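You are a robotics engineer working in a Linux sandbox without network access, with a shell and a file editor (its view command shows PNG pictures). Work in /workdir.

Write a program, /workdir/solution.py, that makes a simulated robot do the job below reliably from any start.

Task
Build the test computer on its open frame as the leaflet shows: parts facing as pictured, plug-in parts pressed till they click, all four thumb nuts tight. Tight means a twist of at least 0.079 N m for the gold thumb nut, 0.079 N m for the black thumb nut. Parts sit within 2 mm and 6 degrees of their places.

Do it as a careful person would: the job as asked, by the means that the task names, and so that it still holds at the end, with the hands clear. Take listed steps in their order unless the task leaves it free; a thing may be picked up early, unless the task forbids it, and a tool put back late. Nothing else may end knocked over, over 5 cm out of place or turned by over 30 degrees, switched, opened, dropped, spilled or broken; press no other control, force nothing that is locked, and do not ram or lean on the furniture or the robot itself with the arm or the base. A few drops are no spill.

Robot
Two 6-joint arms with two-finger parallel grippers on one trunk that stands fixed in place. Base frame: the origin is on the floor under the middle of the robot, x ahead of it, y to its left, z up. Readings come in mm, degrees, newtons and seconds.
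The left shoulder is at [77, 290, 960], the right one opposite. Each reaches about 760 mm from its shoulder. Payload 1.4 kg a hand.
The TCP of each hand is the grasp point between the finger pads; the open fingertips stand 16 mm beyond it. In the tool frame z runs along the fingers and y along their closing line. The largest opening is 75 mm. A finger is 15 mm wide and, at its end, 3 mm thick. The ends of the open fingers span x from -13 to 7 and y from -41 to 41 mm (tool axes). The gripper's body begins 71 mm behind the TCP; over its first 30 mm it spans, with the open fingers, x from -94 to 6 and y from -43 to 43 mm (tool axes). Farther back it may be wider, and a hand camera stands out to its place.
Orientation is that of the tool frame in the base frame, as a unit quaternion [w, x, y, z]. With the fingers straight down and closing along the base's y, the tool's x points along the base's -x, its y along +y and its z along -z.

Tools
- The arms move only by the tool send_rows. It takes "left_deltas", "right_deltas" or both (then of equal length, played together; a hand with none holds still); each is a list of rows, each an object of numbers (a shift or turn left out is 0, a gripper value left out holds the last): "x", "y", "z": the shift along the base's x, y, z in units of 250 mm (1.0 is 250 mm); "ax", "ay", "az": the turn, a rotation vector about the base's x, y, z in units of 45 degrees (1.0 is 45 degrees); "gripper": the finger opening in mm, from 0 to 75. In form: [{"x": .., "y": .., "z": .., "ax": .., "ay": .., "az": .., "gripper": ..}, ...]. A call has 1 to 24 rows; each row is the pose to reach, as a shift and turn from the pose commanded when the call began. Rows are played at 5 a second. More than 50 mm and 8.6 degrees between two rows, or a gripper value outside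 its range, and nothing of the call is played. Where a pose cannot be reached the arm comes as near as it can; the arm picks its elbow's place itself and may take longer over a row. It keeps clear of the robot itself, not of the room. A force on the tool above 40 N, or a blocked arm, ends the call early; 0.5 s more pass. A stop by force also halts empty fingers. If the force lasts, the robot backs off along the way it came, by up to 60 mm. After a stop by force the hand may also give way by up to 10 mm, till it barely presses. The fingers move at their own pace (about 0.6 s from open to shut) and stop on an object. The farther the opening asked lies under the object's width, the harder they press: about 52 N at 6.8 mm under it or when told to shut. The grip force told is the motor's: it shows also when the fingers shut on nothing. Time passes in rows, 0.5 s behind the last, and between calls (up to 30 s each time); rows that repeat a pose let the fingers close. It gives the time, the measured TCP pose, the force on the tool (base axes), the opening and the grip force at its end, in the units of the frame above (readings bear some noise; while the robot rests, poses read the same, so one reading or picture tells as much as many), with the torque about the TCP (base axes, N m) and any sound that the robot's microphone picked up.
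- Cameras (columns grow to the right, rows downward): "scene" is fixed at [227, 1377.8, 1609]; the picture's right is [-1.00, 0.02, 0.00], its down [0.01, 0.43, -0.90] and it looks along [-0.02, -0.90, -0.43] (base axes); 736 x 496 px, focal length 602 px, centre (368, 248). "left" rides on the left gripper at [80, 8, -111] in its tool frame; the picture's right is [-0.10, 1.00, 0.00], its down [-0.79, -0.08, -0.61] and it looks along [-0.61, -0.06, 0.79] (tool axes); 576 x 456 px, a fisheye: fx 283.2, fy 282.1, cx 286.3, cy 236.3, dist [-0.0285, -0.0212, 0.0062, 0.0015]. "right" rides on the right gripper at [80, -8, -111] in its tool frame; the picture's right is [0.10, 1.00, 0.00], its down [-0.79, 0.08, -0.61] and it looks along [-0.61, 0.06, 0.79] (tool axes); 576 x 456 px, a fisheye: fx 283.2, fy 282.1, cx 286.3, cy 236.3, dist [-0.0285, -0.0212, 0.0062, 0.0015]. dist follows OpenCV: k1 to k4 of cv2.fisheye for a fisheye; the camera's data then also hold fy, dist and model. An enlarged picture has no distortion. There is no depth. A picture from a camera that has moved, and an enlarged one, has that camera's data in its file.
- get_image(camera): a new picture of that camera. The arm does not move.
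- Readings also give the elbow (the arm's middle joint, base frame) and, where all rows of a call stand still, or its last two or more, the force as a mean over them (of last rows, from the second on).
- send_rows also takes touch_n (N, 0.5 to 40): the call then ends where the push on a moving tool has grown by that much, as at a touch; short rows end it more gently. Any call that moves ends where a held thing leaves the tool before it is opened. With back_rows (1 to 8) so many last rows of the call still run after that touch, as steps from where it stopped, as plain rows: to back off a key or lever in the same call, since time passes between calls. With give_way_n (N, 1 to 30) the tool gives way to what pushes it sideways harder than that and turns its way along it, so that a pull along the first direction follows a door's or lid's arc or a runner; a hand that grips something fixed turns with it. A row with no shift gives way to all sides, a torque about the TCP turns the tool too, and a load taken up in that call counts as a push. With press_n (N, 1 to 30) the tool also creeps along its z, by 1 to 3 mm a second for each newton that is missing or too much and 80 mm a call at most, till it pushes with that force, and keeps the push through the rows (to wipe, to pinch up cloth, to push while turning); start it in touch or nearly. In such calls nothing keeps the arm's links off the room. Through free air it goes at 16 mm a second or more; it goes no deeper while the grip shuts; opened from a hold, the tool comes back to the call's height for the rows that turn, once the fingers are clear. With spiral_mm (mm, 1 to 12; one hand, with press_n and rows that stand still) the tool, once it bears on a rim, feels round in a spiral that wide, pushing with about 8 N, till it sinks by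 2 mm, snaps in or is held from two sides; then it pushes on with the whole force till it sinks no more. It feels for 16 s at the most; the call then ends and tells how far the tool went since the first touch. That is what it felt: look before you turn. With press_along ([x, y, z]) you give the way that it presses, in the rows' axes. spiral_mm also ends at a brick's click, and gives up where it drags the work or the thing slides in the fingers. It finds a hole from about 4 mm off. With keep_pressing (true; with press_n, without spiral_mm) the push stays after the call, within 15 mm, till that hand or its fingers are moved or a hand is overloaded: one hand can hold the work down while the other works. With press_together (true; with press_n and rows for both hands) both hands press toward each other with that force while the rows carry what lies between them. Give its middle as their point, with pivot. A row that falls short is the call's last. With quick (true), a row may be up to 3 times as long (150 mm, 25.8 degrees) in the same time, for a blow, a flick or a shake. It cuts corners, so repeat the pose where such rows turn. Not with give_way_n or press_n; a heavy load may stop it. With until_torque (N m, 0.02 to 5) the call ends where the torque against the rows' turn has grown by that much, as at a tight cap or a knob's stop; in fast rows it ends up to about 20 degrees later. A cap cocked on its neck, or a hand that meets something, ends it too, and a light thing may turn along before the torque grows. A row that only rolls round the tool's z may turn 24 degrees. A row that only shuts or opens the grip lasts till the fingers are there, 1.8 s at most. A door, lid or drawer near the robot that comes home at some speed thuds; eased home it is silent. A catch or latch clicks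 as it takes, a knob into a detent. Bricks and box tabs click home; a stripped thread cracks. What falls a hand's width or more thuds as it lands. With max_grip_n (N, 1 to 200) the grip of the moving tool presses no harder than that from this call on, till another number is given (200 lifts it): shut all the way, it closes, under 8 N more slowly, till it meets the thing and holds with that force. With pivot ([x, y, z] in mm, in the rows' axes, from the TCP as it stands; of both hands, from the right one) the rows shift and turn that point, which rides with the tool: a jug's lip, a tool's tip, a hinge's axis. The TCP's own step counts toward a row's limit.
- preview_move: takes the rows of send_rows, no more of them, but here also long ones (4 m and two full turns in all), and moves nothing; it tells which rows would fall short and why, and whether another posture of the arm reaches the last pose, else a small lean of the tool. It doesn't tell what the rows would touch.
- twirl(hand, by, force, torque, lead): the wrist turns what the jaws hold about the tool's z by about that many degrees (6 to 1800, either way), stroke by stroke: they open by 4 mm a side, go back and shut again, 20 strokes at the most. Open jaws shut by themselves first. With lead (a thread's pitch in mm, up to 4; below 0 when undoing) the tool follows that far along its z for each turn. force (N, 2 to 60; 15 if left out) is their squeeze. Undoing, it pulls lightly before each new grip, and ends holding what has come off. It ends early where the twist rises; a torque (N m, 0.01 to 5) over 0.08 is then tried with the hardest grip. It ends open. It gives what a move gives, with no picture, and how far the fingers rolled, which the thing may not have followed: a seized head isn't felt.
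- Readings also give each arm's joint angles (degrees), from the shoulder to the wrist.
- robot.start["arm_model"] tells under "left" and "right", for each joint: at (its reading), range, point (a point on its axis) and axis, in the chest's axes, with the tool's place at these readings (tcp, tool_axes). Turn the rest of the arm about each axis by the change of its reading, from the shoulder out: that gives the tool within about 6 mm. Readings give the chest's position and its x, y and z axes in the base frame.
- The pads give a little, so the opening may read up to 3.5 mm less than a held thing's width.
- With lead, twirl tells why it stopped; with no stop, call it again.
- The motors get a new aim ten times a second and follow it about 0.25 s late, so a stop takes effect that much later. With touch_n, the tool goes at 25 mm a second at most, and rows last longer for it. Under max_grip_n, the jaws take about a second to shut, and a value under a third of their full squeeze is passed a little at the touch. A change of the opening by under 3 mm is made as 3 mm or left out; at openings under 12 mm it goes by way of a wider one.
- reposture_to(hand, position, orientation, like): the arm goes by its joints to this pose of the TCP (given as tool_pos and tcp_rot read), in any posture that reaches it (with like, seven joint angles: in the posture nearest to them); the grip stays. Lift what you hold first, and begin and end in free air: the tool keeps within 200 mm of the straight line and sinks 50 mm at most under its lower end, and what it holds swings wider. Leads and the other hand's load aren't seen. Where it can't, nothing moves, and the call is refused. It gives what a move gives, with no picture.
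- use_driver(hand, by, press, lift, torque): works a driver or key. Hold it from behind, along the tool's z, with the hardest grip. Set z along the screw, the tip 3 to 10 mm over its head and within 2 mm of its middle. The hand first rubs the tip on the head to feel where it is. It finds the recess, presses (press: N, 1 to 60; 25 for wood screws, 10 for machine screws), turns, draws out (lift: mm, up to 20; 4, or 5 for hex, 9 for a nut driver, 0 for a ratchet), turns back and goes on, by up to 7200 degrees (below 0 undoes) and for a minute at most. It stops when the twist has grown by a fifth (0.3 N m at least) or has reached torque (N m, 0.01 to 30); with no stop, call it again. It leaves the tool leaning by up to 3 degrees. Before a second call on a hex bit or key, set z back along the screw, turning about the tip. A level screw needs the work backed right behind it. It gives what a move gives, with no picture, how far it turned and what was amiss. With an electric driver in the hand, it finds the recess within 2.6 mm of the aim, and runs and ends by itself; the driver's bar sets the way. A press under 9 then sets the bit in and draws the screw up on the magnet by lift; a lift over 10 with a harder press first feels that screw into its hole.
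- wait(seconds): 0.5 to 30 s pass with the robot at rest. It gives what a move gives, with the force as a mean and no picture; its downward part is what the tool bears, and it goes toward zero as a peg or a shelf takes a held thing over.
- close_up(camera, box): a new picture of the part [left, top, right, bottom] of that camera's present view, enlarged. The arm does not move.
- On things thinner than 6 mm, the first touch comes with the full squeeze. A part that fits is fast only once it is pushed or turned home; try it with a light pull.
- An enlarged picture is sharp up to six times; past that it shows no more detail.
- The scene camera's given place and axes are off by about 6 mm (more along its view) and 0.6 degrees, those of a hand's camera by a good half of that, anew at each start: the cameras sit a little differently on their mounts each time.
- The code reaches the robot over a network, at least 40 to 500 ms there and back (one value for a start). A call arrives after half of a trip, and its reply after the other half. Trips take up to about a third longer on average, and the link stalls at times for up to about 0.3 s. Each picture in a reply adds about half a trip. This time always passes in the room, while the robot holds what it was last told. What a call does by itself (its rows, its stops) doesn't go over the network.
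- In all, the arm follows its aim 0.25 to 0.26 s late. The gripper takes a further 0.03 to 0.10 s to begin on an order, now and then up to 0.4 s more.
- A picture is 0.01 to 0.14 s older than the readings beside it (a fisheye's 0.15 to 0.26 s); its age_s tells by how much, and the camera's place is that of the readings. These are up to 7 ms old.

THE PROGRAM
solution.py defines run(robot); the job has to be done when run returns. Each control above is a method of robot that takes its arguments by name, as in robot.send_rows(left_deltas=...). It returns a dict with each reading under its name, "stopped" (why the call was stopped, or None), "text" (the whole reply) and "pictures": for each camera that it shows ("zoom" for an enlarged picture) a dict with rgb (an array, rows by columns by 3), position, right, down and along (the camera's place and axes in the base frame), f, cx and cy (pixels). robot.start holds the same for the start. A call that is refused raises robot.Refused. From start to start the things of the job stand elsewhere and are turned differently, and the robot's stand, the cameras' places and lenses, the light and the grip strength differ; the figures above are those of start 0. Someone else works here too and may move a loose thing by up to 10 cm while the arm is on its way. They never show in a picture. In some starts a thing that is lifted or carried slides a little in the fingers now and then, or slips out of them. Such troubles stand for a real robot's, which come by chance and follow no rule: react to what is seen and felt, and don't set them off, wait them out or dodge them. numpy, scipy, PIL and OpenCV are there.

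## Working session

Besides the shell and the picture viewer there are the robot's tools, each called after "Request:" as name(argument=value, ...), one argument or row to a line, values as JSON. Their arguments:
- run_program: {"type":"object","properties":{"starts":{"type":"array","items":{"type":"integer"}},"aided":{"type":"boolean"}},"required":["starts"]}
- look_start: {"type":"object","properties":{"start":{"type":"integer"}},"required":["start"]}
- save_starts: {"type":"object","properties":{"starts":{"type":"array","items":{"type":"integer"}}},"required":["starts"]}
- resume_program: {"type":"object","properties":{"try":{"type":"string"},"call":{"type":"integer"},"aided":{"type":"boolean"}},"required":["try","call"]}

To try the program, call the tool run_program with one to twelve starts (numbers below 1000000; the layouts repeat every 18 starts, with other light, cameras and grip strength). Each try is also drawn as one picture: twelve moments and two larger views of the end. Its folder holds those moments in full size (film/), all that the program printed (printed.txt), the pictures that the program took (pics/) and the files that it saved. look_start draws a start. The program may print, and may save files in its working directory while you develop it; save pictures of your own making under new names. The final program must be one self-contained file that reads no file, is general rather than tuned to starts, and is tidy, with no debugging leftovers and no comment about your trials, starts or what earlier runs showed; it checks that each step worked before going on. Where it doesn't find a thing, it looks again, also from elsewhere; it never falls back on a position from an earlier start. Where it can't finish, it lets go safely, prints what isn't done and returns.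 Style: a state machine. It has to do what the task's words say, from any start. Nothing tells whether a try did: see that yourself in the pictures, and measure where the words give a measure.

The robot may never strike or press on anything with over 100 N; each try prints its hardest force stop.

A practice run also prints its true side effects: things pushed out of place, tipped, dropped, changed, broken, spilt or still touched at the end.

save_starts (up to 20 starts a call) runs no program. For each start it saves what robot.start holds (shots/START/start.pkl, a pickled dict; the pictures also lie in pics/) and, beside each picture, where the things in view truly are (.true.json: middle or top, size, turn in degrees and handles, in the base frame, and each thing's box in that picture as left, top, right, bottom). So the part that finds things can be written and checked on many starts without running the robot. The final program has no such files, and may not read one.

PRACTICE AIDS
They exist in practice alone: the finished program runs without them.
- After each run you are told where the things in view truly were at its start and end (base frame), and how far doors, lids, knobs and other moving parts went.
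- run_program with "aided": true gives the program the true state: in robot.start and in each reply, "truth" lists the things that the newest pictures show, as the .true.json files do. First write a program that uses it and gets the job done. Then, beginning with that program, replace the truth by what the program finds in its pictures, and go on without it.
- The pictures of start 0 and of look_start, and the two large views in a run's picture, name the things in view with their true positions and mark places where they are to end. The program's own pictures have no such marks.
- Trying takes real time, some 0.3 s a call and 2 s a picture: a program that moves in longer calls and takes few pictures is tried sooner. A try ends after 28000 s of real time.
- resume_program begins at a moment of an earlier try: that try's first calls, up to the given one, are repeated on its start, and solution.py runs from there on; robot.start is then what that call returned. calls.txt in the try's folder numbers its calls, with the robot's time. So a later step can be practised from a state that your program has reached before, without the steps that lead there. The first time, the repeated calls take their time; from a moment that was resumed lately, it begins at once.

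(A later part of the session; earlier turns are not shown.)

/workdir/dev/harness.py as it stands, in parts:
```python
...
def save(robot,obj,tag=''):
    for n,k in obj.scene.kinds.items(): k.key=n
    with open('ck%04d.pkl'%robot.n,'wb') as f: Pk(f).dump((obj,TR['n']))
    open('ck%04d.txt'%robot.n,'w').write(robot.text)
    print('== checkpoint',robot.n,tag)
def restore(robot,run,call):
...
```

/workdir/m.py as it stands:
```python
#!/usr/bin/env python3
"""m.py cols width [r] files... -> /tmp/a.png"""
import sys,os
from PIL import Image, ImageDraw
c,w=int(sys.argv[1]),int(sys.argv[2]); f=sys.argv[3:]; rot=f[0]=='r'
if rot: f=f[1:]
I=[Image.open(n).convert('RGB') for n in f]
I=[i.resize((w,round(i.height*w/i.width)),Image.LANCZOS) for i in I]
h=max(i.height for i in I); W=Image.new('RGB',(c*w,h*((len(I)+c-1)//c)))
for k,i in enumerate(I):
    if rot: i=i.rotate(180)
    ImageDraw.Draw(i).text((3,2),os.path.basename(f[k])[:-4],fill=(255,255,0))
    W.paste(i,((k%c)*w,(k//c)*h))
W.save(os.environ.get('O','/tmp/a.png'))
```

```bash
cd /workdir; for r in runs/04[5789]* runs/050_start25; do echo "#### $r"; grep -E "checkpoint.*(deliver|press) (heat|power|mem|cool|fan|butt|drive|card)|^bear ([0-9]{2}|[6-9])|^press|^leant|^inspect|^choose.*deliver|Trouble" $r/printed.txt | awk '/deliver (heat|power|mem|cool|fan|butt|drive|card)/{f=1} /deliver (gold|black|proc|cont|main)/{f=0} f||/^choose (heat|power|mem|cool|fan|butt|drive|card)/' | sed -E 's/== checkpoint //; s/ real=.*//; s/ +/ /g; s/heard[^:]*: *//' | awk '/^bear|^press/{ if ($0 ~ /snap|click/) {print "   " $1,$2,"CLICK"; last=""} else last="   " $1 " " $2 " none"; next} {if(last) print last; last=""; print}' | cut -c1-90 | grep -v "^[0-9]* deliver"; done | head -190
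```

```text
#### runs/045_start22
choose heat sink deliver right 0.48 33.4 [-0. -0. -1.] [ 490. -230. 744.]
choose gold nut deliver right 0.62 26.9 [ 0.25 0.06 -0.97] [ 490. -180. 744.02]
choose mainboard deliver left 1.74 40.7 [ 0.01 0.26 -0.96] [433.55 76.2 762.16]
inspect [0.59 0.54] -0.42 0.72
choose processor deliver left 2.13 49.4 [-0. 0. -1.] [448.86 64.01 765.91]
inspect [-0.02 0.29] -0.52 -0.07
choose contact frame deliver left 2.16 63.4 [-0. 0. -1.] [449.44 63.77 768.01]
inspect [-0.12 0.39] 0.05 0.53
choose black nut deliver left 1.41 26.9 [-0. 0. -1.] [451.25 105.63 774.93]
inspect [ 0.08 -0.33] 0.54 0.54
choose black nut deliver left 1.92 26.9 [ 0.19 0.17 -0.97] [447.22 21.33 775.08]
inspect [-0.33 -0.34] -0.83 -0.83
choose power module deliver right 1.59 21.5 [ 0.25 -0.01 -0.97] [425.72 0.28 763.3 ]
Trouble in 'deliver': the power module does not go into its place
choose power module deliver right 3.8 21.5 [ 0.24 0. -0.97] [425.6 -0.3 763.19]
   bear 27 CLICK
inspect [-0.32 -0.46] 0.85 1.05
choose memory deliver right 1.94 20.4 [ 0.01 0.26 -0.97] [389.36 77.43 763.57]
   bear 27 none
inspect [-0.75 -0.91] 1.93 2.31
424 press memory t=846
   press 31.0 CLICK
inspect [ 0.91 -0.12] -1.81 -0.93
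choose memory deliver right 3.92 12.4 [-0.01 -0. -1. ] [369.99 78.71 763.61]
   bear 27 CLICK
inspect [-0.18 -0.86] 0.62 0.95
choose cooler deliver left 2.93 49.2 [-0.02 -0.26 -0.96] [448.58 62.82 769.85]
   bear 27 none
inspect [0.3 0.39] 1.52 1.61
514 press cooler t=1034
   press 27.0 CLICK
inspect [-0.43 -0.21] 0.15 0.36
choose fan deliver right 4.1 38.4 [ 0.01 0.26 -0.97] [414.89 64.14 838.07]
Trouble in 'deliver': the right arm was stopped: stopped in row 10 (right hand): the held 
Trouble in 'search': no fan is to be seen
choose drive deliver right 1.55 20.4 [ 0.25 -0.01 -0.97] [462.08 -47.17 751.49]
   bear 18 CLICK
inspect [0.1 0.44] 0.39 0.5
choose card deliver right 11.81 30.1 [ 0.7 -0.03 -0.71] [452.53 150.51 763.54]
   bear 27 none
inspect [ 0.01 -0.77] 0.76 3.79
840 press card t=1650
   press 33.52 none
inspect [-0.26 -1.48] -0.47 0.36
856 press card t=1683
   press 33.87 none
inspect [-0.1 -1.48] 0.07 0.42
873 press card t=1711
   press 34.32 none
inspect [ 0.33 -1.66] -0.9 0.27
#### runs/045_start33
choose heat sink deliver right 1.85 29.4 [ 0.5 -0. -0.87] [ 480. -300. 744.]
Trouble in 'draw': the left arm was stopped: stopped in row 9 (left hand): the arm was blo
Trouble in 'draw': the frame is not where it was
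choose gold nut deliver right 1.87 22.9 [ 0.5 0. -0.86] [ 480. -260. 744.02]
choose processor deliver left 3.16 53.4 [-0.01 -0. -1. ] [447.33 33.49 765.92]
Trouble in 'deliver': the computer is not where it was
choose processor deliver left 2.82 53.4 [-0. 0. -1.] [446.43 33.39 765.92]
Trouble in 'deliver': the computer is not where it was
choose processor deliver left 7.9 49.4 [ 0. -0. -1.] [570. 130. 740.]
Trouble in 'pick': the contact frame is not between the fingers
choose contact frame deliver left 1.7 67.4 [ 0.05 -0.26 -0.96] [447.32 34.07 767.96]
inspect [ 6.31 -6.87] -17.35 -17.14
Trouble in 'check': the contact frame does not sit right
choose black nut deliver left 1.48 26.9 [-0.01 -0. -1. ] [437.77 74.88 775.13]
Trouble in 'deliver': the computer is not where it was
choose black nut deliver left 1.39 26.9 [ 0. -0.02 -1. ] [437.95 75.3 774.93]
Trouble in 'deliver': the computer is not where it was
choose black nut deliver left 0.38 26.9 [ 0.01 0.01 -1. ] [430. 320. 744.02]
choose black nut deliver left 2.12 26.9 [ 0.24 0.05 -0.97] [455.53 -7.1 775.08]
Trouble in 'deliver': the black nut does not catch its thread
choose black nut deliver left 2.13 26.9 [ 0.24 0.06 -0.97] [455.23 -7.23 775.01]
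Trouble in 'deliver': the black nut does not catch its thread
choose black nut deliver left 0.5 26.9 [ 0.07 -0.24 -0.97] [390. 160. 740.02]
choose power module deliver right 1.61 21.5 [ 0.25 0.05 -0.97] [439.76 -32.72 763.24]
   bear 27 none
inspect [-7.74 -2.28] -11.31 -10.24
Trouble in 'check': the power module does not sit right
choose power module deliver right 1.6 21.5 [ 0.25 0.06 -0.97] [439.75 -33.02 763.05]
   bear 27 none
inspect [-7.87 -3.88] -11.65 -10.58
Trouble in 'check': the power module does not sit right
choose memory deliver right 1.25 20.4 [-0. -0. -1.] [384.5 32.76 763.46]
   bear 27 none
Trouble in 'check': the memory does not sit right
choose memory deliver right 1.26 20.4 [-0. 0. -1.] [384.75 32.59 763.51]
   bear 27 none
Trouble in 'check': the memory does not sit right
choose memory deliver right 3.39 20.4 [-0.06 0.25 -0.97] [366.32 28.42 763.51]
   bear 27 none
Trouble in 'check': the memory does not sit right
choose memory deliver left 0.82 20.4 [-0. 0. -1.] [366.38 29.13 763.6 ]
   bear 27 none
Trouble in 'check': the memory does not sit right
choose cooler deliver right 13.54 8.4 [ 0.69 0.15 -0.71] [445.95 33.88 769.89]
   bear 27 none
inspect [-7.8 2.88] -10.22 -9.35
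Trouble in 'check': the cooler does not sit right
choose cooler deliver left 1.78 49.2 [ 0.05 -0.25 -0.97] [442.91 33.53 769.8 ]
   bear 27 none
inspect [-0.95 3.74] -11.95 -11.69
Trouble in 'check': the cooler does not sit right
choose drive deliver right 2.47 16.4 [ 0.25 0.05 -0.97] [485.21 -68.41 751.45]
   bear 18 CLICK
inspect [-0.14 0.26] 0.18 0.49
#### runs/047_start18
choose heat sink deliver right 1.05 33.4 [ 0.5 -0. -0.87] [ 460. -140. 744.]
choose button deliver right 7.75 29.4 [ 0.18 0.18 -0.97] [532.54 -57.46 752. ]
choose mainboard deliver left 2.32 36.7 [-0.01 0.26 -0.96] [445.2 157.44 762.19]
inspect [0.56 0.57] -0.5 0.8
choose processor deliver left 2.83 49.4 [-0. -0. -1.] [461.48 146.91 765.95]
inspect [-0.21 -0.18] -0.44 -0.13
choose contact frame deliver left 1.73 27.4 [-0. -0. -1.] [461.76 146.25 768.05]
inspect [ 0.47 -0.23] 0.39 0.68
choose cooler deliver right 11.0 49.2 [-0.01 0.5 -0.87] [461.64 146.31 769.76]
Trouble in 'deliver': the computer is not where it was
Trouble in 'recover': the right arm was stopped: stopped in row 11 (right hand): the arm w
Trouble in 'recover': the right arm was stopped: stopped in row 13 (right hand): the arm w
Trouble in 'recover': the right arm was stopped: stopped in row 10 (right hand): the arm w
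Trouble in 'recover': the right arm was stopped: stopped in row 12 (right hand): the arm w
Trouble in 'recover': the right arm was stopped: stopped in row 11 (right hand): the arm w
Trouble in 'recover': the right arm was stopped: stopped in row 10 (right hand): the arm w
Trouble in 'recover': the right arm was stopped: stopped in row 8 (right hand): the arm wa
#### runs/047_start24
choose cooler deliver left 12.03 49.2 [-0.02 -0.71 -0.71] [469.15 59.02 769.87]
   bear 14.88 none
inspect [0.3 0.19] 1.82 2.14
507 press cooler t=1012
   press 27.0 CLICK
inspect [-0.13 0.32] 0.41 0.54
choose fan deliver right 4.75 38.4 [ 0.01 0.5 -0.87] [435.29 58.88 837.95]
Trouble in 'deliver': the computer is not where it was
choose fan deliver right 4.63 38.4 [ 0.01 0.49 -0.87] [435.73 57.64 837.91]
inspect [-0.39 0.23] 1.7 1.89
choose card deliver right 12.95 30.1 [ 0.7 -0.01 -0.71] [469.28 144.04 762.67]
   bear 13.51 none
inspect [ 0.13 -0.55] 0.77 4.18
634 press card t=1314
   press 35.0 none
inspect [0.26 0.71] -1.54 2.11
652 press card t=1353
   press 35.0 CLICK
inspect [ 0.24 -0.6 ] 0.08 0.98
#### runs/048_start24
#### runs/049_start23
choose heat sink deliver left 0.4 33.4 [-0. 0. -1.] [410. 480. 740.]
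choose black nut deliver left 0.47 26.9 [ 0.01 0. -1. ] [450. 470. 740.02]
choose black nut deliver left 0.54 26.9 [ 0. 0. -1.] [490. 480. 740.02]
choose gold nut deliver left 0.59 26.9 [ 0.23 0.13 -0.97] [490. 360. 744.02]
choose mainboard deliver left 2.58 36.7 [-0.02 0.26 -0.97] [480.5 119.74 762.19]
inspect [0.1 0.61] -0.76 0.65
choose gold nut deliver left 0.79 26.9 [-0. 0. -1.] [399.58 195.37 762.59]
inspect [ 0.26 -0.02] 0.68 0.68
choose gold nut deliver right 1.81 26.9 [-0.02 0.26 -0.97] [405.87 39.81 762.75]
inspect [-0.38 0.1 ] 0.63 0.63
choose processor deliver left 2.59 49.4 [-0.01 0. -1. ] [496.81 109.45 765.96]
Trouble in 'deliver': the left arm was stopped: stopped in row 5 (left hand): the held thi
Trouble in 'search': no processor is to be seen
Trouble in 'search': no processor is to be seen
Trouble in 'search': no processor is to be seen
Trouble in 'search': no processor is to be seen
choose contact frame deliver left 2.61 63.4 [-0.01 -0. -1. ] [497.05 109.33 768.07]
inspect [-0.57 0.17] 0.41 0.48
choose heat sink deliver left 0.97 33.4 [-0.01 -0. -1. ] [466.15 172.9 763.33]
   bear 23.0 CLICK
inspect [-0.14 -0.19] 0.57 0.62
choose black nut deliver left 1.62 26.9 [ 0.21 0.14 -0.97] [496.09 150.9 775.04]
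inspect [ 0.43 -0.49] -1.34 -1.34
choose black nut deliver left 1.91 26.9 [ 0.24 0.08 -0.97] [499.02 66.89 775.14]
inspect [ 0.23 -0.29] -0.84 -0.84
choose power module deliver right 5.09 17.5 [ 0.49 0.02 -0.87] [479.84 44.19 763.41]
Trouble in 'deliver': the right arm was stopped: stopped in row 7 (right hand): the held t
choose power module deliver left 1.75 21.5 [ 0.25 0.01 -0.97] [479.77 44.09 763.43]
   bear 24.61 CLICK
inspect [-0.12 0.44] 0.78 1.64
choose memory deliver right 5.68 20.4 [-0.02 0.5 -0.87] [437.13 118.67 763.56]
   bear 17.04 none
inspect [-0.38 -1.12] 1.89 2.42
962 press memory t=2207
   press 31.0 CLICK
inspect [0.91 0. ] -1.82 -1.03
choose memory deliver right 5.75 12.4 [-0.01 0.25 -0.97] [417.6 117.98 763.67]
   bear 19.33 none
inspect [-0.01 -0.99] 1.54 2.48
1020 press memory t=2336
   press 31.0 CLICK
inspect [0.88 0.18] -2.25 -0.84
choose cooler deliver left 2.03 49.2 [ 0. -0.25 -0.97] [496.78 109.02 769.96]
   bear 18.0 CLICK
```

```bash
cd /workdir; for r in runs/049_start24 runs/050_start25; do echo "#### $r"; grep -E "checkpoint.*(deliver|press) (heat|power|mem|cool|fan|butt|drive|card)|^bear ([0-9]{2}|[6-9])|^press|^leant|^inspect|^choose.*deliver|Trouble" $r/printed.txt | awk '/checkpoint.*deliver (heat|power|mem|cool|fan|butt|drive|card)/{f=1} /deliver (gold|black|proc|cont|main)/{f=0} f&&!/^choose (gold|black|proc|cont|main)/||/^choose (heat|power|mem|cool|fan|butt|drive|card)/' | sed -E 's/== checkpoint //; s/ real=.*//; s/ +/ /g; s/heard[^:]*: *//' | awk '/^bear|^press/{ if ($0 ~ /snap|click/) {print "   " $1,$2,"CLICK"; last=""} else last="   " $1 " " $2 " none"; next} {if(last) print last; last=""; print}' | cut -c1-90 | grep -v "^[0-9]* deliver"; done | head -120; awk '/checkpoint 8[0-9][0-9]/{f=1} f' runs/050_start25/printed.txt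 | grep -v " iden " | cut -c1-150 | sed -n 1,5p
```

```text
#### runs/049_start24
choose heat sink deliver right 10.74 29.4 [ 0.03 0.49 -0.87] [444.56 123.88 763.27]
   bear 18.0 none
inspect [0.13 0.29] 1.89 1.93
422 press heat sink t=966
   press 21.0 CLICK
inspect [ 0.08 -0.16] 0.25 0.35
inspect [-0.38 -0.23] -1.23 -1.23
inspect [ 0.08 -0.12] -0.68 -0.68
choose power module deliver right 1.89 21.5 [ 0.25 -0.02 -0.97] [443.33 -5.39 763.68]
   bear 27.0 CLICK
inspect [-0.6 -0.38] 0.92 1.63
choose memory deliver right 1.87 20.4 [ 0.01 0.25 -0.97] [409.36 73.48 763.8 ]
   bear 24.29 none
inspect [ 0.36 -1.06] 1.82 2.41
610 press memory t=1468
   press 31.0 CLICK
inspect [ 1.08 -0.14] -2.11 -0.66
choose memory deliver right 4.25 12.4 [ 0.01 0.26 -0.97] [389.66 74.98 763.96]
   bear 25.0 none
inspect [-0.29 -1.02] 1.49 2.54
658 press memory t=1572
   press 27.0 CLICK
inspect [1.05 0.06] -2.49 -0.79
choose cooler deliver left 2.89 49.2 [-0.01 0.01 -1. ] [466.98 57.74 770.26]
   bear 23.0 CLICK
inspect [0.25 0.14] 0.28 0.34
choose fan deliver right 4.69 38.4 [ 0.03 0.5 -0.87] [433.26 60.14 838.47]
Trouble in 'deliver': row 1 steps farther than a row can; nothing moved
choose fan deliver right 4.69 38.4 [ 0.03 0.5 -0.86] [433.29 60.2 838.48]
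Trouble in 'deliver': row 1 steps farther than a row can; nothing moved
choose fan deliver right 1.26 38.4 [ 0.56 0. -0.83] [ 480. -430. 780.]
choose fan deliver right 4.76 38.4 [ 0.03 0.5 -0.86] [433.37 60.31 838.51]
inspect [0.2 0.18] 1.68 1.89
849 press fan t=2066
   press 27.0 CLICK
inspect [-0.73 -0.29] 0.78 1.14
Trouble in 'pick': the right arm was stopped: stopped in row 7 (right hand): the arm was b
Trouble in 'put_down': the left arm was stopped: out of reach
choose button deliver right 1.1 29.4 [-0. -0. -1.] [381.58 -43.64 752. ]
   bear 27.0 CLICK
inspect [0.07 0.07] -0.02 0.07
#### runs/050_start25
choose heat sink deliver left 0.52 33.4 [-0. 0. -1.] [410. 590. 740.]
inspect [0.22 0.06] -0.69 0.54
inspect [-0.1 -0.22] 0.06 0.06
inspect [-0.1 0.07] 0.31 0.31
inspect [ 0.28 -0.42] -0.83 -0.62
inspect [0.6 0.05] 0.31 1.04
choose heat sink deliver left 3.98 29.4 [-0.01 -0. -1. ] [457.36 279.31 763.17]
   bear 27.0 none
inspect [0.24 0.11] 1.79 1.91
377 press heat sink t=856
   press 21.0 CLICK
inspect [0.09 0.15] 0.26 0.43
inspect [ 0.07 -0.17] -0.41 -0.41
inspect [-0.08 0.07] 0.11 0.11
choose power module deliver right 13.05 21.5 [ 0.71 -0.02 -0.71] [463.25 149.94 763.36]
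   bear 14.88 none
inspect [-0.24 0.37] 5.98 6.07
532 press power module t=1296
   press 35.0 none
inspect [0.33 1.17] 7.14 8.66
549 press power module t=1335
   press 35.0 none
inspect [0.73 0.2 ] 3.69 5.43
567 press power module t=1369
   press 34.55 none
Trouble in 'check': the power module does not sit right
Trouble in 'pick': the fingers shut to 62 mm on the power module
Trouble in 'coax': the power module cannot be got hold of
Trouble in 'coax': the power module cannot be got hold of
Trouble in 'coax': the power module cannot be got hold of
choose memory deliver left 1.59 20.4 [-0.01 -0.26 -0.97] [425.49 227.21 763.54]
   bear 27.0 CLICK
inspect [ 0.51 -0.5 ] 0.19 0.7
Trouble in 'pick': the fingers do not get round the memory
Trouble in 'pick': the fingers do not get round the memory
Trouble in 'pick': the fingers do not get round the memory
Trouble in 'pick': the fingers do not get round the memory
Trouble in 'pick': the fingers do not get round the memory
Trouble in 'pick': the fingers do not get round the cooler
Trouble in 'pick': the fingers do not get round the cooler
Trouble in 'pick': the fingers do not get round the cooler
Trouble in 'pick': the cooler is not between the fingers
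Trouble in 'pick': the fingers do not get round the cooler
choose button deliver left 0.87 29.4 [-0.01 0. -1. ] [404.94 109.06 751.17]
   bear 18.0 CLICK
inspect [0.09 0.13] -0.1 0.01
choose drive deliver right 12.23 20.4 [ 0.5 -0.01 -0.86] [501.91 104.93 751.62]
   bear 15.04 none
inspect [0.02 0.29] 1.28 1.39
1077 press drive t=2701
   press 21.0 CLICK
inspect [-0.01 -0.1 ] 0.06 0.17
Trouble in 'hand_over': the fingers do not get round the card
choose card deliver left 0.92 30.1 [-0.01 0. -1. ] [487.33 301.88 763.4 ]
   bear 27.0 none
inspect [ 0.25 -0.56] 0.78 4.3
1185 press card t=2965
   press 35.0 CLICK
inspect [ 0.59 -0.69] 0.09 0.88
== checkpoint 807 recover power module t=2056 real=2744
choose power module
== checkpoint 809 coax power module t=2061 real=2747
Trouble in 'coax': the power module cannot be got hold of
== checkpoint 809 recover power module t=2061 real=2748
```

```bash
cd /workdir; grep -nE "checkpoint|Trouble|GIVING" runs/050_start25/printed.txt | awk -F: '$1>480' | sed -E 's/== checkpoint //' | cut -c1-100 | awk '!/search power/' | head -90 | paste - - | cut -c1-200
```

```text
486:624 coax power module t=1514 real=2028	488:624 drag power module t=1514 real=2029
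585:756 pick power module t=1904 real=2573	611:793 pick power module t=2000 real=2719
622:Trouble in 'pick': the fingers shut to 62 mm on the power module	623:807 recover power module t=2056 real=2744
625:809 coax power module t=2061 real=2747	626:Trouble in 'coax': the power module cannot be got hold of
627:809 recover power module t=2061 real=2748	629:811 coax power module t=2065 real=2750
630:Trouble in 'coax': the power module cannot be got hold of	631:811 recover power module t=2065 real=2751
633:812 coax power module t=2069 real=2753	634:Trouble in 'coax': the power module cannot be got hold of
635:812 recover power module t=2069 real=2754	636:!!!! GIVING UP power module
638:813 pick memory t=2074 real=2758	645:823 deliver memory t=2097 real=2774
664:841 check memory t=2136 real=2850	671:844 pick memory t=2138 real=2855
679:Trouble in 'pick': the fingers do not get round the memory	680:857 recover memory t=2170 real=2882
682:859 pick memory t=2175 real=2885	690:Trouble in 'pick': the fingers do not get round the memory
691:875 recover memory t=2210 real=2908	693:877 pick memory t=2216 real=2911
701:Trouble in 'pick': the fingers do not get round the memory	702:890 recover memory t=2240 real=2930
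704:892 pick memory t=2245 real=2936	712:Trouble in 'pick': the fingers do not get round the memory
713:904 recover memory t=2272 real=2963	715:906 pick memory t=2277 real=2969
723:Trouble in 'pick': the fingers do not get round the memory	724:919 recover memory t=2306 real=2994
725:!!!! GIVING UP memory	727:921 pick cooler t=2311 real=3002
730:925 pick cooler t=2326 real=3017	738:Trouble in 'pick': the fingers do not get round the cooler
739:939 recover cooler t=2360 real=3051	741:941 pick cooler t=2365 real=3059
749:Trouble in 'pick': the fingers do not get round the cooler	750:955 recover cooler t=2399 real=3088
752:957 pick cooler t=2403 real=3096	760:Trouble in 'pick': the fingers do not get round the cooler
761:969 recover cooler t=2431 real=3120	763:971 pick cooler t=2435 real=3128
766:Trouble in 'pick': the cooler is not between the fingers	767:977 recover cooler t=2450 real=3141
769:979 pick cooler t=2456 real=3152	777:Trouble in 'pick': the fingers do not get round the cooler
778:993 recover cooler t=2491 real=3186	779:!!!! GIVING UP cooler
781:995 pick button t=2496 real=3191	791:1007 put_down button t=2524 real=3213
794:1014 pick button t=2542 real=3234	801:1025 deliver button t=2567 real=3258
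814:1038 check button t=2592 real=3309	819:1040 pick drive t=2593 real=3322
831:1055 deliver drive t=2642 real=3374	851:1074 check drive t=2700 real=3488
857:1077 press drive t=2701 real=3493	863:1090 check drive t=2734 real=3536
868:1092 pick card t=2736 real=3542	875:1102 hand_over card t=2767 real=3572
884:Trouble in 'hand_over': the fingers do not get round the card	885:1116 recover card t=2800 real=3618
887:1118 hand_over card t=2803 real=3624	894:1132 hand_over card t=2840 real=3673
902:1146 hand_over card t=2876 real=3718	910:1160 deliver card t=2913 real=3766
931:1182 check card t=2964 real=3858	937:1185 press card t=2965 real=3863
946:1200 check card t=3003 real=3910	950:1202 finish card t=3005 real=3913
```

```bash
cd /workdir; sed -n '637,644p;670,700p;726,778p;874,884p' runs/050_start25/printed.txt | cut -c1-150; sed -n '484,490p;584,622p' runs/050_start25/printed.txt | grep -v "iden.*BAD" | cut -c1-150
```

```text
choose memory pick left 3.82 20.4 [-0.08 -0.25 -0.97] [445.09 -52.8  743.82]
== checkpoint 813 pick memory t=2074 real=2758
294 meas memory        ok  q0.77 s0.78 c0.76 n304 su1.0 tw[-0.5 -0.7  0.6 -0.2 -0.3 -0.8] @[444.7 -53.6 744.4]
295 meas memory        ok  q0.63 s0.67 c0.59 n292 su1.3 tw[ 0.1  0.   0.6 -0.3 -0.1  0.1] @[445.1 -53.  744.4]
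close_on miss [-2.34  4.03  0.81]
close_on miss [-0.25  0.61 -0.49]
gripped 6.0 7.0
choose memory deliver left 1.59 20.4 [-0.01 -0.26 -0.97] [425.49 227.21 763.54]
choose memory pick left 8.14 20.4 [ 0.03 -0.25 -0.97] [487.84 -52.61 743.74]
== checkpoint 844 pick memory t=2138 real=2855
308 meas memory        ok  q0.66 s0.64 c0.68 n314 su1.5 tw[-2.  -0.9  0.5 -0.  -0.  -0.4] @[485.9 -53.5 744.2]
309 meas memory        ok  q0.62 s0.62 c0.62 n330 su0.7 tw[ 0.1 -0.1  0.3 -0.2  0.  -0. ] @[487.4 -53.1 744.2]
close_on miss [ -2.29  -0.84 -14.11]
310 meas memory        ok  q0.63 s0.62 c0.63 n301 su0.7 tw[-0.4 -0.3 -0.  -0.1  0.1  0. ] @[486.8 -53.2 743.8]
close_on miss [ -2.07  -0.23 -13.72]
311 meas memory        ok  q0.61 s0.59 c0.62 n299 su0.6 tw[ 0.2 -0.2  0.3 -0.1 -0.  -0.1] @[487.1 -53.4 744.1]
close_on miss [ -1.45  -2.52 -12.64]
Trouble in 'pick': the fingers do not get round the memory
== checkpoint 857 recover memory t=2170 real=2882
choose memory pick left 9.88 20.4 [ 0.03 -0.49 -0.87] [486.93 -53.22 743.86]
== checkpoint 859 pick memory t=2175 real=2885
312 meas memory        ok  q0.67 s0.63 c0.70 n299 su0.6 tw[-0.3  0.8 -0.5  0.   0.1  0.1] @[486.6 -52.4 743.4]
313 meas memory        ok  q0.65 s0.64 c0.66 n296 su0.6 tw[-0.3 -0.1 -0.1  0.1  0.1 -0. ] @[486.6 -53.1 743.7]
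close_on miss [-5.23  1.94 -9.35]
314 meas memory        ok  q0.66 s0.65 c0.67 n292 su0.6 tw[-0.1 -0.   0.3 -0.1  0.  -0.1] @[486.7 -53.1 744.1]
close_on miss [-3.99  2.19 -9.41]
315 meas memory        ok  q0.65 s0.64 c0.66 n291 su0.3 tw[-0.   0.1 -0.  -0.   0.1  0. ] @[486.6 -53.  743.8]
close_on miss [-2.49  0.87 -9.35]
Trouble in 'pick': the fingers do not get round the memory
== checkpoint 875 recover memory t=2210 real=2908
choose memory pick left 10.23 20.4 [ 0.03 -0.25 -0.97] [486.66 -53.   743.85]
== checkpoint 877 pick memory t=2216 real=2911
316 meas memory        ok  q0.66 s0.65 c0.67 n300 su1.2 tw[ 1.3  0.4 -0.2  0.1  0.   0.1] @[487.9 -52.6 743.7]
317 meas memory        ok  q0.59 s0.60 c0.59 n300 su2.5 tw[-1.4 -0.5  0.1  0.   0.2 -0.2] @[486.  -53.2 743.9]
close_on miss [ -1.93   1.5  -23.28]
318 meas memory        ok  q0.62 s0.61 c0.63 n299 su0.8 tw[ 0.6 -0.2  0.2 -0.1  0.1  0. ] @[487.1 -53.2 744.1]
close_on miss [ -1.77  -1.83 -21.07]
319 meas memory        ok  q0.59 s0.58 c0.61 n293 su0.2 tw[ 0.  -0.1 -0.1 -0.   0.1  0. ] @[487.  -53.2 743.7]
close_on miss [ -1.97  -0.07 -22.34]
choose cooler pick right 17.28 83.7 [ 0.34  0.18 -0.92] [621.31 -37.29 805.3 ]
== checkpoint 921 pick cooler t=2311 real=3002
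328 meas cooler*       ok  q0.44 s0.35 c0.55 n370 su4.6 tw[-17.7   2.2  -3.7   0.1   0.6  12.7] @[605.1 -24.8 801.1]
choose cooler pick right 17.12 83.7 [ 0.29  0.25 -0.92] [607.49 -24.59 804.42]
== checkpoint 925 pick cooler t=2326 real=3017
329 meas cooler        ok  q0.43 s0.34 c0.56 n395 su1.8 tw[-0.2  1.5 -1.5  0.1  0.2 -0.1] @[607.4 -23.2 802.7]
330 meas cooler*       ok  q0.51 s0.44 c0.60 n311 su1.7 tw[ 0.3 -0.9 -0.2 -0.3 -0.3  4.4] @[607.9 -20.6 804.1]
close_on miss [ -5.68 -11.77 -11.77]
331 meas cooler        ok  q0.42 s0.30 c0.59 n381 su1.2 tw[-1.1  0.2 -0.  -0.   0.  -0.2] @[606.6 -20.4 804. ]
close_on miss [ -2.08 -12.37 -11.84]
332 meas cooler        ok  q0.41 s0.31 c0.56 n381 su0.7 tw[-0.6  0.1  0.  -0.  -0.  -0.1] @[606.1 -20.3 804.2]
close_on miss [ -0.77 -10.61 -11.96]
Trouble in 'pick': the fingers do not get round the cooler
== checkpoint 939 recover cooler t=2360 real=3051
choose cooler pick right 18.31 83.7 [ 0.27  0.27 -0.92] [606.15 -20.32 804.14]
== checkpoint 941 pick cooler t=2365 real=3059
333 meas cooler        ok  q0.45 s0.34 c0.58 n398 su2.5 tw[-2.1  2.  -1.   0.1  0.1 -1.2] @[604.2 -19.3 803.1]
334 meas cooler        ok  q0.51 s0.43 c0.59 n347 su2.3 tw[ 1.4  0.3  0.7 -0.3 -0.6 -0.1] @[606.2 -19.6 805.2]
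close_on miss [  0.55  -7.8  -11.81]
335 meas cooler        ok  q0.46 s0.36 c0.59 n391 su2.5 tw[-1.8 -0.2  0.2 -0.  -0.1 -2.2] @[603.5 -21.7 804.6]
close_on miss [ -0.93  -8.49 -10.13]
336 meas cooler        ok  q0.46 s0.37 c0.59 n401 su2.4 tw[-0.6 -0.2  1.3 -0.  -0.4 -0.5] @[602.9 -22.1 806. ]
close_on miss [-0.55 -7.04 -8.95]
Trouble in 'pick': the fingers do not get round the cooler
== checkpoint 955 recover cooler t=2399 real=3088
choose cooler pick right 20.1 83.7 [ 0.3   0.25 -0.92] [602.5  -22.14 804.78]
== checkpoint 957 pick cooler t=2403 real=3096
337 meas cooler        ok  q0.47 s0.38 c0.59 n392 su1.7 tw[-1.   1.1 -1.6  0.   0.1  0. ] @[601.5 -21.  803.1]
338 meas cooler        ok  q0.51 s0.44 c0.58 n377 su5.0 tw[ 4.2  0.3  2.3  0.  -0.7  0.1] @[606.1 -20.9 807.5]
close_on miss [-1.08 -3.14 -8.52]
339 meas cooler        ok  q0.38 s0.30 c0.49 n376 su1.1 tw[ 0.3 -0.7 -0.3  0.   0.   0.4] @[604.2 -21.5 804.8]
close_on miss [-1.25 -6.49 -9.45]
340 meas cooler        ok  q0.46 s0.37 c0.59 n370 su3.7 tw[-3.5  0.5 -0.6 -0.   0.1 -0.7] @[600.9 -21.4 804.4]
close_on miss [ 0.09 -9.34 -8.88]
Trouble in 'pick': the fingers do not get round the cooler
== checkpoint 969 recover cooler t=2431 real=3120
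choose cooler pick right 20.96 75.7 [ 0.23  0.7  -0.68] [601.59 -21.26 805.05]
== checkpoint 971 pick cooler t=2435 real=3128
341 meas cooler        ok  q0.43 s0.36 c0.53 n311 su1.9 tw[ 2.4 -0.2  0.2 -0.4 -0.5  1.3] @[603.7 -20.3 805.6]
342 meas cooler        BAD q0.30 s0.19 c0.46 n235 su0.8 tw[ 0.5  0.2  0.5  0.1 -0.2  0.1] @[602.6 -19.6 805.8]
Trouble in 'pick': the cooler is not between the fingers
== checkpoint 977 recover cooler t=2450 real=3141
choose cooler pick right 21.31 83.7 [ 0.31  0.25 -0.92] [602.22 -19.75 805.16]
== checkpoint 979 pick cooler t=2456 real=3152
343 meas cooler*       ok  q0.51 s0.41 c0.63 n381 su3.6 tw[-2.7  7.8 -4.6 -0.2  0.5 -0.9] @[599.8 -12.5 800.1]
344 meas cooler*       ok  q0.50 s0.44 c0.55 n374 su1.7 tw[ 6.3  0.3  0.3 -0.2 -0.3  3.3] @[608.2  -8.9 805. ]
close_on miss [ -3.7   -3.54 -11.86]
345 meas cooler        ok  q0.40 s0.33 c0.49 n392 su1.8 tw[ 0.3  0.8 -0.3  0.1  0.1 -2.3] @[608.3  -9.9 804.3]
close_on miss [ -2.81  -9.98 -10.98]
346 meas cooler        ok  q0.41 s0.34 c0.51 n390 su2.7 tw[-1.7  2.  -0.2  0.1  0.   0.1] @[606.6  -8.  804.4]
close_on miss [ -1.77 -11.72 -11.08]
Trouble in 'pick': the fingers do not get round the cooler
== checkpoint 993 recover cooler t=2491 real=3186
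choose card hand_over left 14.59 32.7 [ 0.16 -0.5  -0.85] [435.37 -52.2  911.27]
== checkpoint 1102 hand_over card t=2767 real=3572
378 meas card          ok  q0.64 s0.63 c0.65 n235 su0.6 tw[-0.1 -0.  -0.   0.3  0.4 -0. ] @[433.2 -52.5 908.6]
379 meas card          ok  q0.66 s0.74 c0.60 n367 su1.2 tw[-1.3  0.4 -2.4  0.3 -0.1  0.2] @[432.  -51.8 906.1]
380 meas card          ok  q0.59 s0.52 c0.66 n100 su1.2 tw[-0.4 -0.2 -0.3 -0.5  0.2 -0.2] @[432.2 -52.9 906.9]
close_on miss [ 0.64 -2.48 -5.45]
381 meas card          ok  q0.57 s0.62 c0.53 n181 su1.0 tw[-0.2 -0.3 -0.2  1.2 -0.3  0.4] @[432.4 -52.4 906.5]
close_on miss [ 5.24 -1.55 -7.32]
382 meas card          ok  q0.58 s0.63 c0.54 n155 su0.9 tw[-0.1 -0.5 -0.9  0.5 -0.2  0.3] @[432.6 -52.6 905.5]
close_on miss [ 4.7  -4.96 -8.59]
Trouble in 'hand_over': the fingers do not get round the card
193 iden power module  ok  q0.53 s0.49 c0.57 n287 su2.0 tw[-1.3 -8.1 -5.  -3.9 -4.7 -0.8] @[551.4 -43.3 804.4]
choose power module
== checkpoint 624 coax power module t=1514 real=2028
coax power module drag right -35.79 0.0 [-18.3   10.45   0.  ] [533.37 -32.8  805.42]
== checkpoint 624 drag power module t=1514 real=2029
194 meas power module  ok  q0.40 s0.35 c0.45 n441 su1.0 tw[-2.6  2.  -0.5  0.3  0.6  0.5] @[549.2 -41.3 804.9]
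dragged [-18.3   10.45   0.  ] [-35.03   9.57 -12.67] [1.7 0.  4.1]
choose power module pick left 32.84 59.4 [ 0.16 -0.41 -0.9 ] [535.06  51.35 781.06]
== checkpoint 756 pick power module t=1904 real=2573
272 meas power module  BAD q0.33 s0.19 c0.57 n364 su5.6 tw[  9.4 -16.6 -11.5  -0.6   5.5  -3.6] @[546.6  35.  769.7]
== checkpoint 759 search power module t=1921 real=2580
== checkpoint 767 search power module t=1930 real=2609
== checkpoint 776 search power module t=1953 real=2648
== checkpoint 784 search power module t=1978 real=2678
291 iden power module  ok  q0.56 s0.39 c0.82 n138 su5.1 tw[ -1.7 -10.1   0.9  24.1  -1.7   1.5] @[532.7  33.5 782.2]
choose power module pick left 33.03 63.4 [ 0.19 -0.27 -0.94] [532.72  33.39 782.04]
== checkpoint 793 pick power module t=2000 real=2719
292 meas power module  ok  q0.50 s0.36 c0.69 n176 su3.5 tw[ 4.1 -6.1 -3.3 -0.4  3.6 -1.9] @[538.   27.6 778.9]
293 meas power module* ok  q0.44 s0.43 c0.46 n136 su1.4 tw[ 4.2 -5.9 -0.4 -0.  -2.5 -2.6] @[541.6  23.1 777.9]
close_on miss [-4.71  2.08 -3.75]
close_on miss [-0.75  2.89  0.28]
close_on miss [-0.05  3.24 -0.97]
close_on miss [-0.77  2.9   0.74]
close_on miss [ 2.62 -6.06 -3.79]
close_on miss [ 2.93 -6.21 -3.75]
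close_on miss [ 2.52 -6.97 -3.53]
gripped 0.0 50.0
Trouble in 'pick': the fingers shut to 62 mm on the power module
```

```bash
cd /workdir/runs/050_start25; ../../m.py 4 440 m193.jpg m291.jpg m308.jpg m310.jpg m328.jpg m330.jpg m331.jpg m344.jpg m378.jpg m380.jpg m381.jpg m382.jpg
```

```text
(no output)
```

View /tmp/a.png

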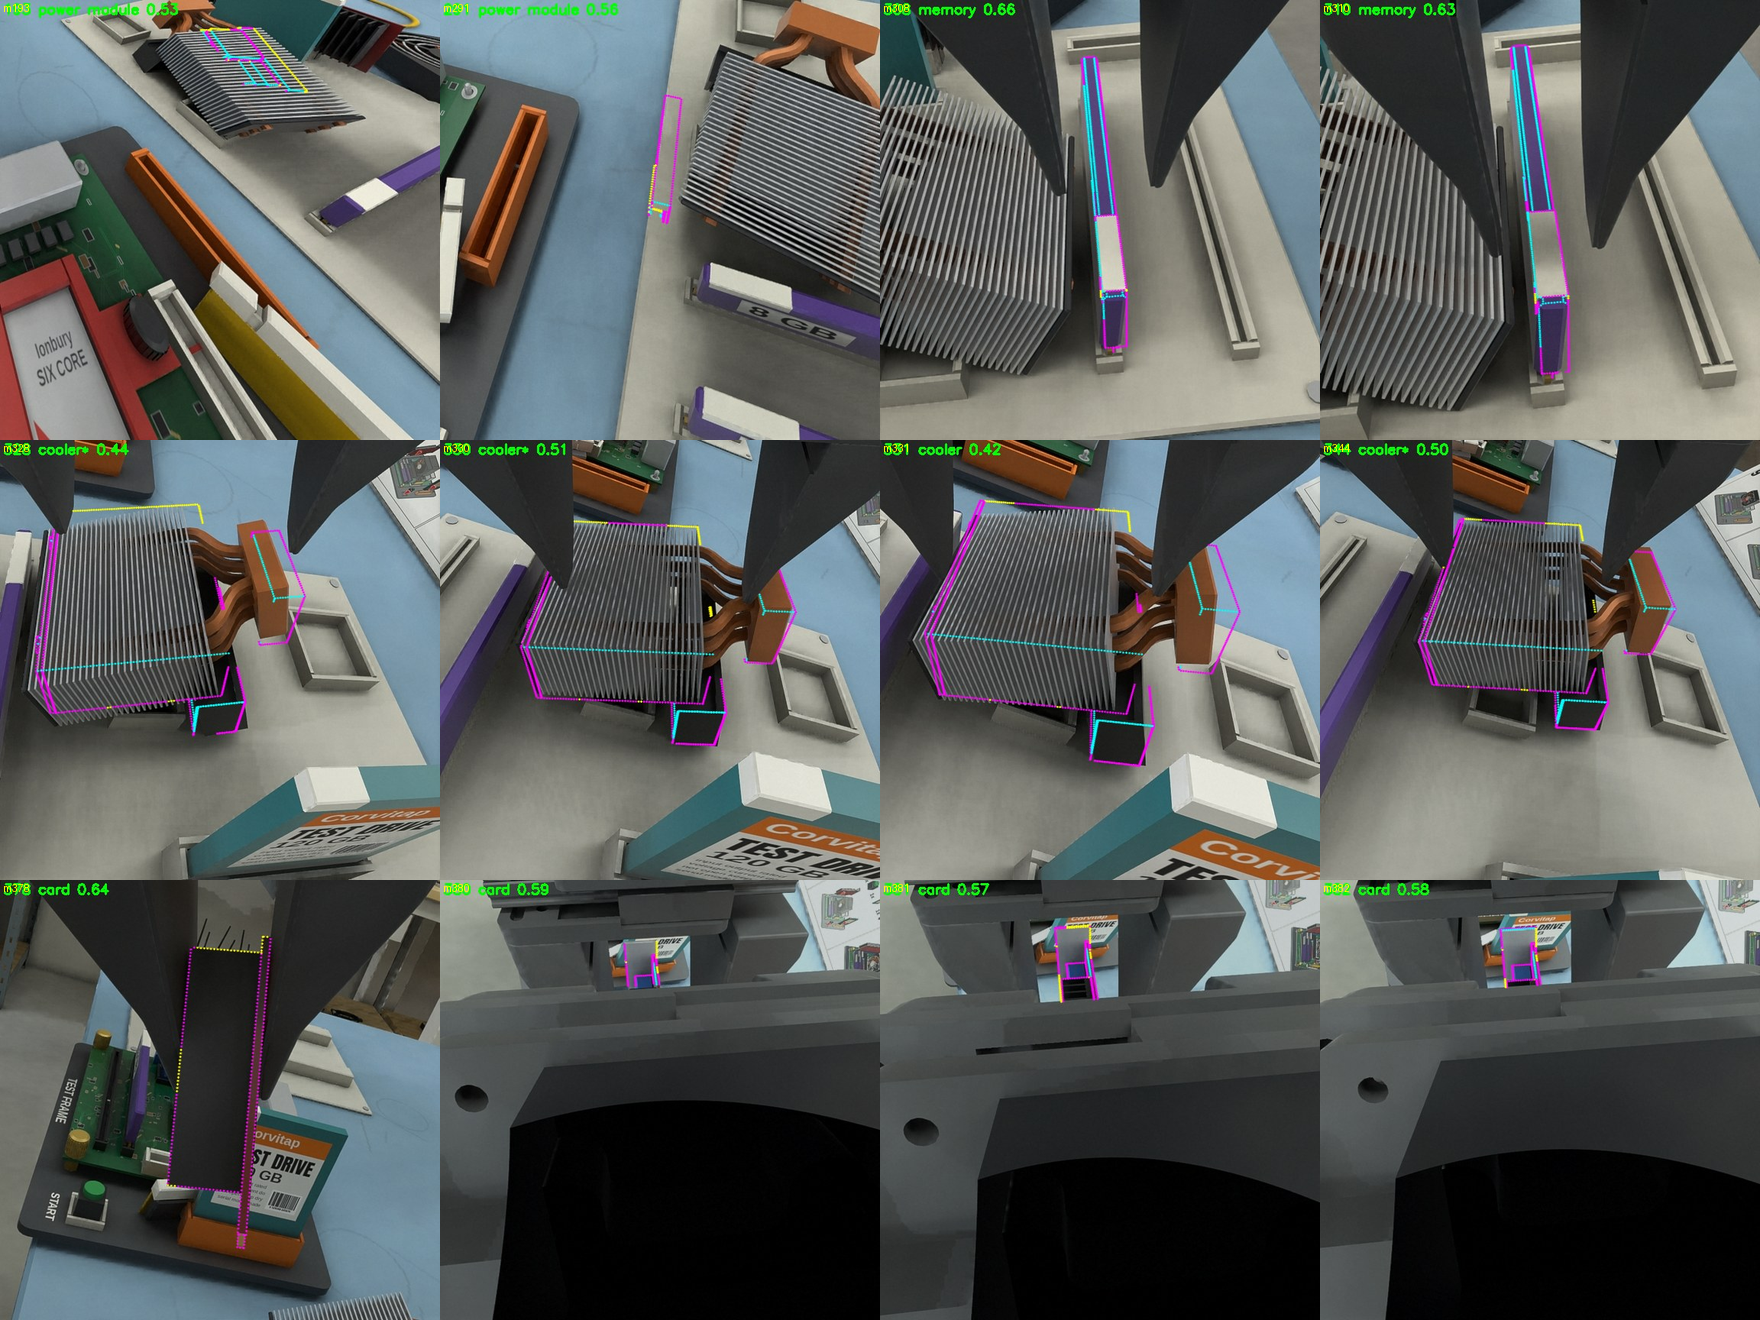

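```bash
cd /workdir; grep -vE "iden.*BAD|^close_on|^gripped|checkpoint.*(recover|search)|meas frame" runs/050_start28/printed.txt | awk '/DROP gold/{f=1} f{print} /DROP processor/{exit}' | cut -c1-135 | sed -E 's/ s0\.[0-9]+ c0\.[0-9]+ n[0-9]+//; s/tw\[[^]]*\]//; s/ +/ /g' | head -40; echo ......; grep -vE "iden.*BAD|^close_on|^gripped|meas frame" runs/050_start28/printed.txt | awk '/DROP heat/{f=1} f{print} /DROP black/{exit}' | cut -c1-200 | sed -E 's/ s0\.[0-9]+ c0\.[0-9]+ n[0-9]+//; s/tw\[[^]]*\]//; s/ +/ /g' | head -60
```

```text
Trouble in 'deliver': DROP gold nut at [361. 410. 791.]
080 iden gold nut ok q0.60 su3.2 @[353.1 412.8 746.6]
choose gold nut pick left 7.13 18.9 [ 0.24 -0.1 -0.97] [353.46 413.73 744.01]
== checkpoint 277 pick gold nut t=618 real=536
081 meas gold nut ok q0.46 su0.8 @[351.2 413.9 745.7]
082 meas gold nut ok q0.43 su0.6 @[352.1 414. 745.2]
083 meas gold nut ok q0.44 su0.9 @[351.5 414.2 744.7]
choose gold nut deliver left 1.63 26.9 [ 0.25 0.07 -0.97] [345.2 267.04 761.82]
== checkpoint 289 deliver gold nut t=653 real=564
Trouble in 'deliver': DROP gold nut at [357. 410. 792.]
 #292 send_rows ['heard: thud, thud'] None []
085 meas card ok q0.48 su1.2 @[ 516.1 -232.4 743.7]
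087 meas black nut ok q0.60 su0.5 @[ 379.1 -309.3 741.5]
choose gold nut pick right 16.93 26.9 [ 0. 0. -1.] [ 438.25 -299.85 740.02]
== checkpoint 345 pick gold nut t=775 real=686
092 meas gold nut ok q0.65 su1.0 @[ 437.3 -297.5 740.5]
093 meas gold nut ok q0.59 su0.4 @[ 438.2 -298.8 740.3]
choose gold nut put_down right 15.36 26.9 [ 0. -0. -1.] [320. 10. 740.02]
== checkpoint 357 put_down gold nut t=808 real=714
094 meas gold nut ok q0.45 su0.3 @[317.7 13. 762.8]
choose gold nut pick left 2.95 26.9 [ 0. 0. -1.] [319.4 9.14 740.02]
== checkpoint 364 pick gold nut t=829 real=734
095 meas gold nut ok q0.63 su0.5 @[319. 9.6 740.9]
096 meas gold nut ok q0.60 su0.6 @[318.8 9.5 740.4]
choose gold nut deliver left 0.72 26.9 [ 0.01 0. -1. ] [345.27 266.87 761.82]
== checkpoint 374 deliver gold nut t=854 real=752
RECOVERED gold nut
097 meas gold nut ok q0.51 su0.3 @[428.7 382.8 766.5]
Trouble in 'deliver': next
choose processor pick left 5.71 53.4 [ 0. 0. -1.] [368.85 461.22 756. ]
== checkpoint 393 pick processor t=897 real=794
100 meas processor ok q0.79 su0.5 @[369.2 461.1 755.5]
101 meas processor ok q0.73 su1.2 @[369.2 460.6 755.4]
choose processor deliver left 2.61 49.4 [ 0. -0. -1.] [442.15 179.96 766.03]
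== checkpoint 404 deliver processor t=924 real=816
Trouble in 'deliver': DROP processor at [437. 324. 811.]
......
Trouble in 'deliver': DROP heat sink at [375. 483. 811.]
== checkpoint 637 recover heat sink t=1462 real=1328
== checkpoint 639 search heat sink t=1466 real=1330
== checkpoint 642 search heat sink t=1472 real=1335
== checkpoint 645 search heat sink t=1479 real=1340
151 meas button* ok q0.66 su5.4 @[403.1 548.4 745.4]
== checkpoint 650 search heat sink t=1486 real=1355
153 meas black nut ok q0.57 su0.7 @[ 379. -309.8 742.5]
== checkpoint 655 search heat sink t=1496 real=1365
== checkpoint 658 search heat sink t=1506 real=1370
155 meas black nut ok q0.58 su0.4 @[ 380. -309.1 740.5]
== checkpoint 663 search heat sink t=1514 real=1378
== checkpoint 666 search heat sink t=1524 real=1385
== checkpoint 669 search heat sink t=1533 real=1392
== checkpoint 672 search heat sink t=1542 real=1398
157 iden heat sink ok q0.60 su0.9 @[388.2 519.5 749.8]
choose heat sink pick left 9.62 33.4 [ 0.77 0.31 -0.56] [388.25 519.29 750.43]
== checkpoint 677 pick heat sink t=1547 real=1411
158 meas heat sink ok q0.61 su1.1 @[387.8 517.8 749.7]
159 meas heat sink ok q0.66 su0.6 @[388.4 518.9 751.3]
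choose heat sink deliver left 13.84 29.4 [-0.01 0.49 -0.87] [411.1 243.97 763. ]
== checkpoint 688 deliver heat sink t=1580 real=1431
Trouble in 'deliver': DROP heat sink at [422. 373. 806.]
== checkpoint 690 recover heat sink t=1587 real=1438
== checkpoint 692 search heat sink t=1592 real=1440
160 meas black nut ok q0.61 su1.0 @[410.5 422.1 749.2]
== checkpoint 700 search heat sink t=1596 real=1462
== checkpoint 704 search heat sink t=1616 real=1472
== checkpoint 708 search heat sink t=1624 real=1482
166 meas black nut ok q0.62 su1.0 @[ 377.3 -307.6 742.5]
== checkpoint 712 search heat sink t=1635 real=1491
== checkpoint 715 search heat sink t=1645 real=1497
== checkpoint 719 search heat sink t=1655 real=1508
== checkpoint 723 search heat sink t=1666 real=1521
169 meas black nut ok q0.55 su0.5 @[ 379.5 -309.6 739.9]
170 iden heat sink ok q0.58 su0.7 @[419.5 324.4 761.4]
choose heat sink pick left 37.76 29.4 [-0.06 -0.5 -0.87] [419.46 323.91 761.91]
== checkpoint 728 pick heat sink t=1678 real=1537
171 meas heat sink ok q0.47 su1.7 @[417.6 318.4 759.9]
172 meas heat sink ok q0.44 su0.6 @[417.8 319.3 761.7]
choose heat sink put_down left 34.85 33.4 [ 0.61 -0.61 -0.5 ] [315.05 14.95 750.05]
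== checkpoint 738 put_down heat sink t=1705 real=1561
173 meas heat sink ok q0.61 su0.3 @[315.6 13.6 772.1]
choose heat sink pick right 18.87 33.4 [-0.18 0.18 -0.97] [315.57 11.56 750.05]
== checkpoint 746 pick heat sink t=1728 real=1593
 #747 send_rows [] None ["left hand out of reach, approached as far as the arm can: row 3 (row 3: the arm would meet the robot's body; short by 11.0 mm and 0.0 degrees)"]
Trouble in 'pick': the left arm was stopped: out of reach
== checkpoint 748 recover heat sink t=1732 real=1596
 #750 send_rows [] None ["left hand out of reach, approached as far as the arm can: row 3 (row 3: the arm would meet the robot's body; short by 6.0 mm and 1.0 degrees)"]
 #752 send_rows [] None ["left hand out of reach, approached as far as the arm can: row 2 (row 2: the arm would meet the robot's body; short by 5.0 mm and 1.0 degrees)"]
 #754 send_rows [] None ["left hand out of reach, approached as far as the arm can: row 2 (row 2: the arm would meet the robot's body; short by 3.0 mm and 0.0 degrees)"]
choose heat sink pick right 19.58 33.4 [-0.35 0.36 -0.87] [315.57 11.56 750.05]
== checkpoint 755 pick heat sink t=1740 real=1604
 #756 send_rows [] None ["left hand out of reach, approached as far as the arm can: row 1 (row 1: the arm would meet the robot's body; short by 4.0 mm and 0.0 degrees)"]
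Trouble in 'pick': the left arm was stopped: out of reach
== checkpoint 757 recover heat sink t=1744 real=1607
 #759 send_rows [] None ["left hand out of reach, approached as far as the arm can: row 2 (row 2: the arm would meet the robot's body; short by 6.0 mm and 1.0 degrees)"]
 #761 send_rows [] None ["left hand out of reach, approached as far as the arm can: row 2 (row 2: the arm would meet the robot's body; short by 6.0 mm and 1.0 degrees)"]
 #763 send_rows [] None ["left hand out of reach, approached as far as the arm can: row 2 (row 2: the arm would meet the robot's body; short by 4.0 mm and 0.0 degrees)"]
choose heat sink pick left 21.04 33.4 [ 0. -0. -1.] [315.57 11.56 750.05]
```

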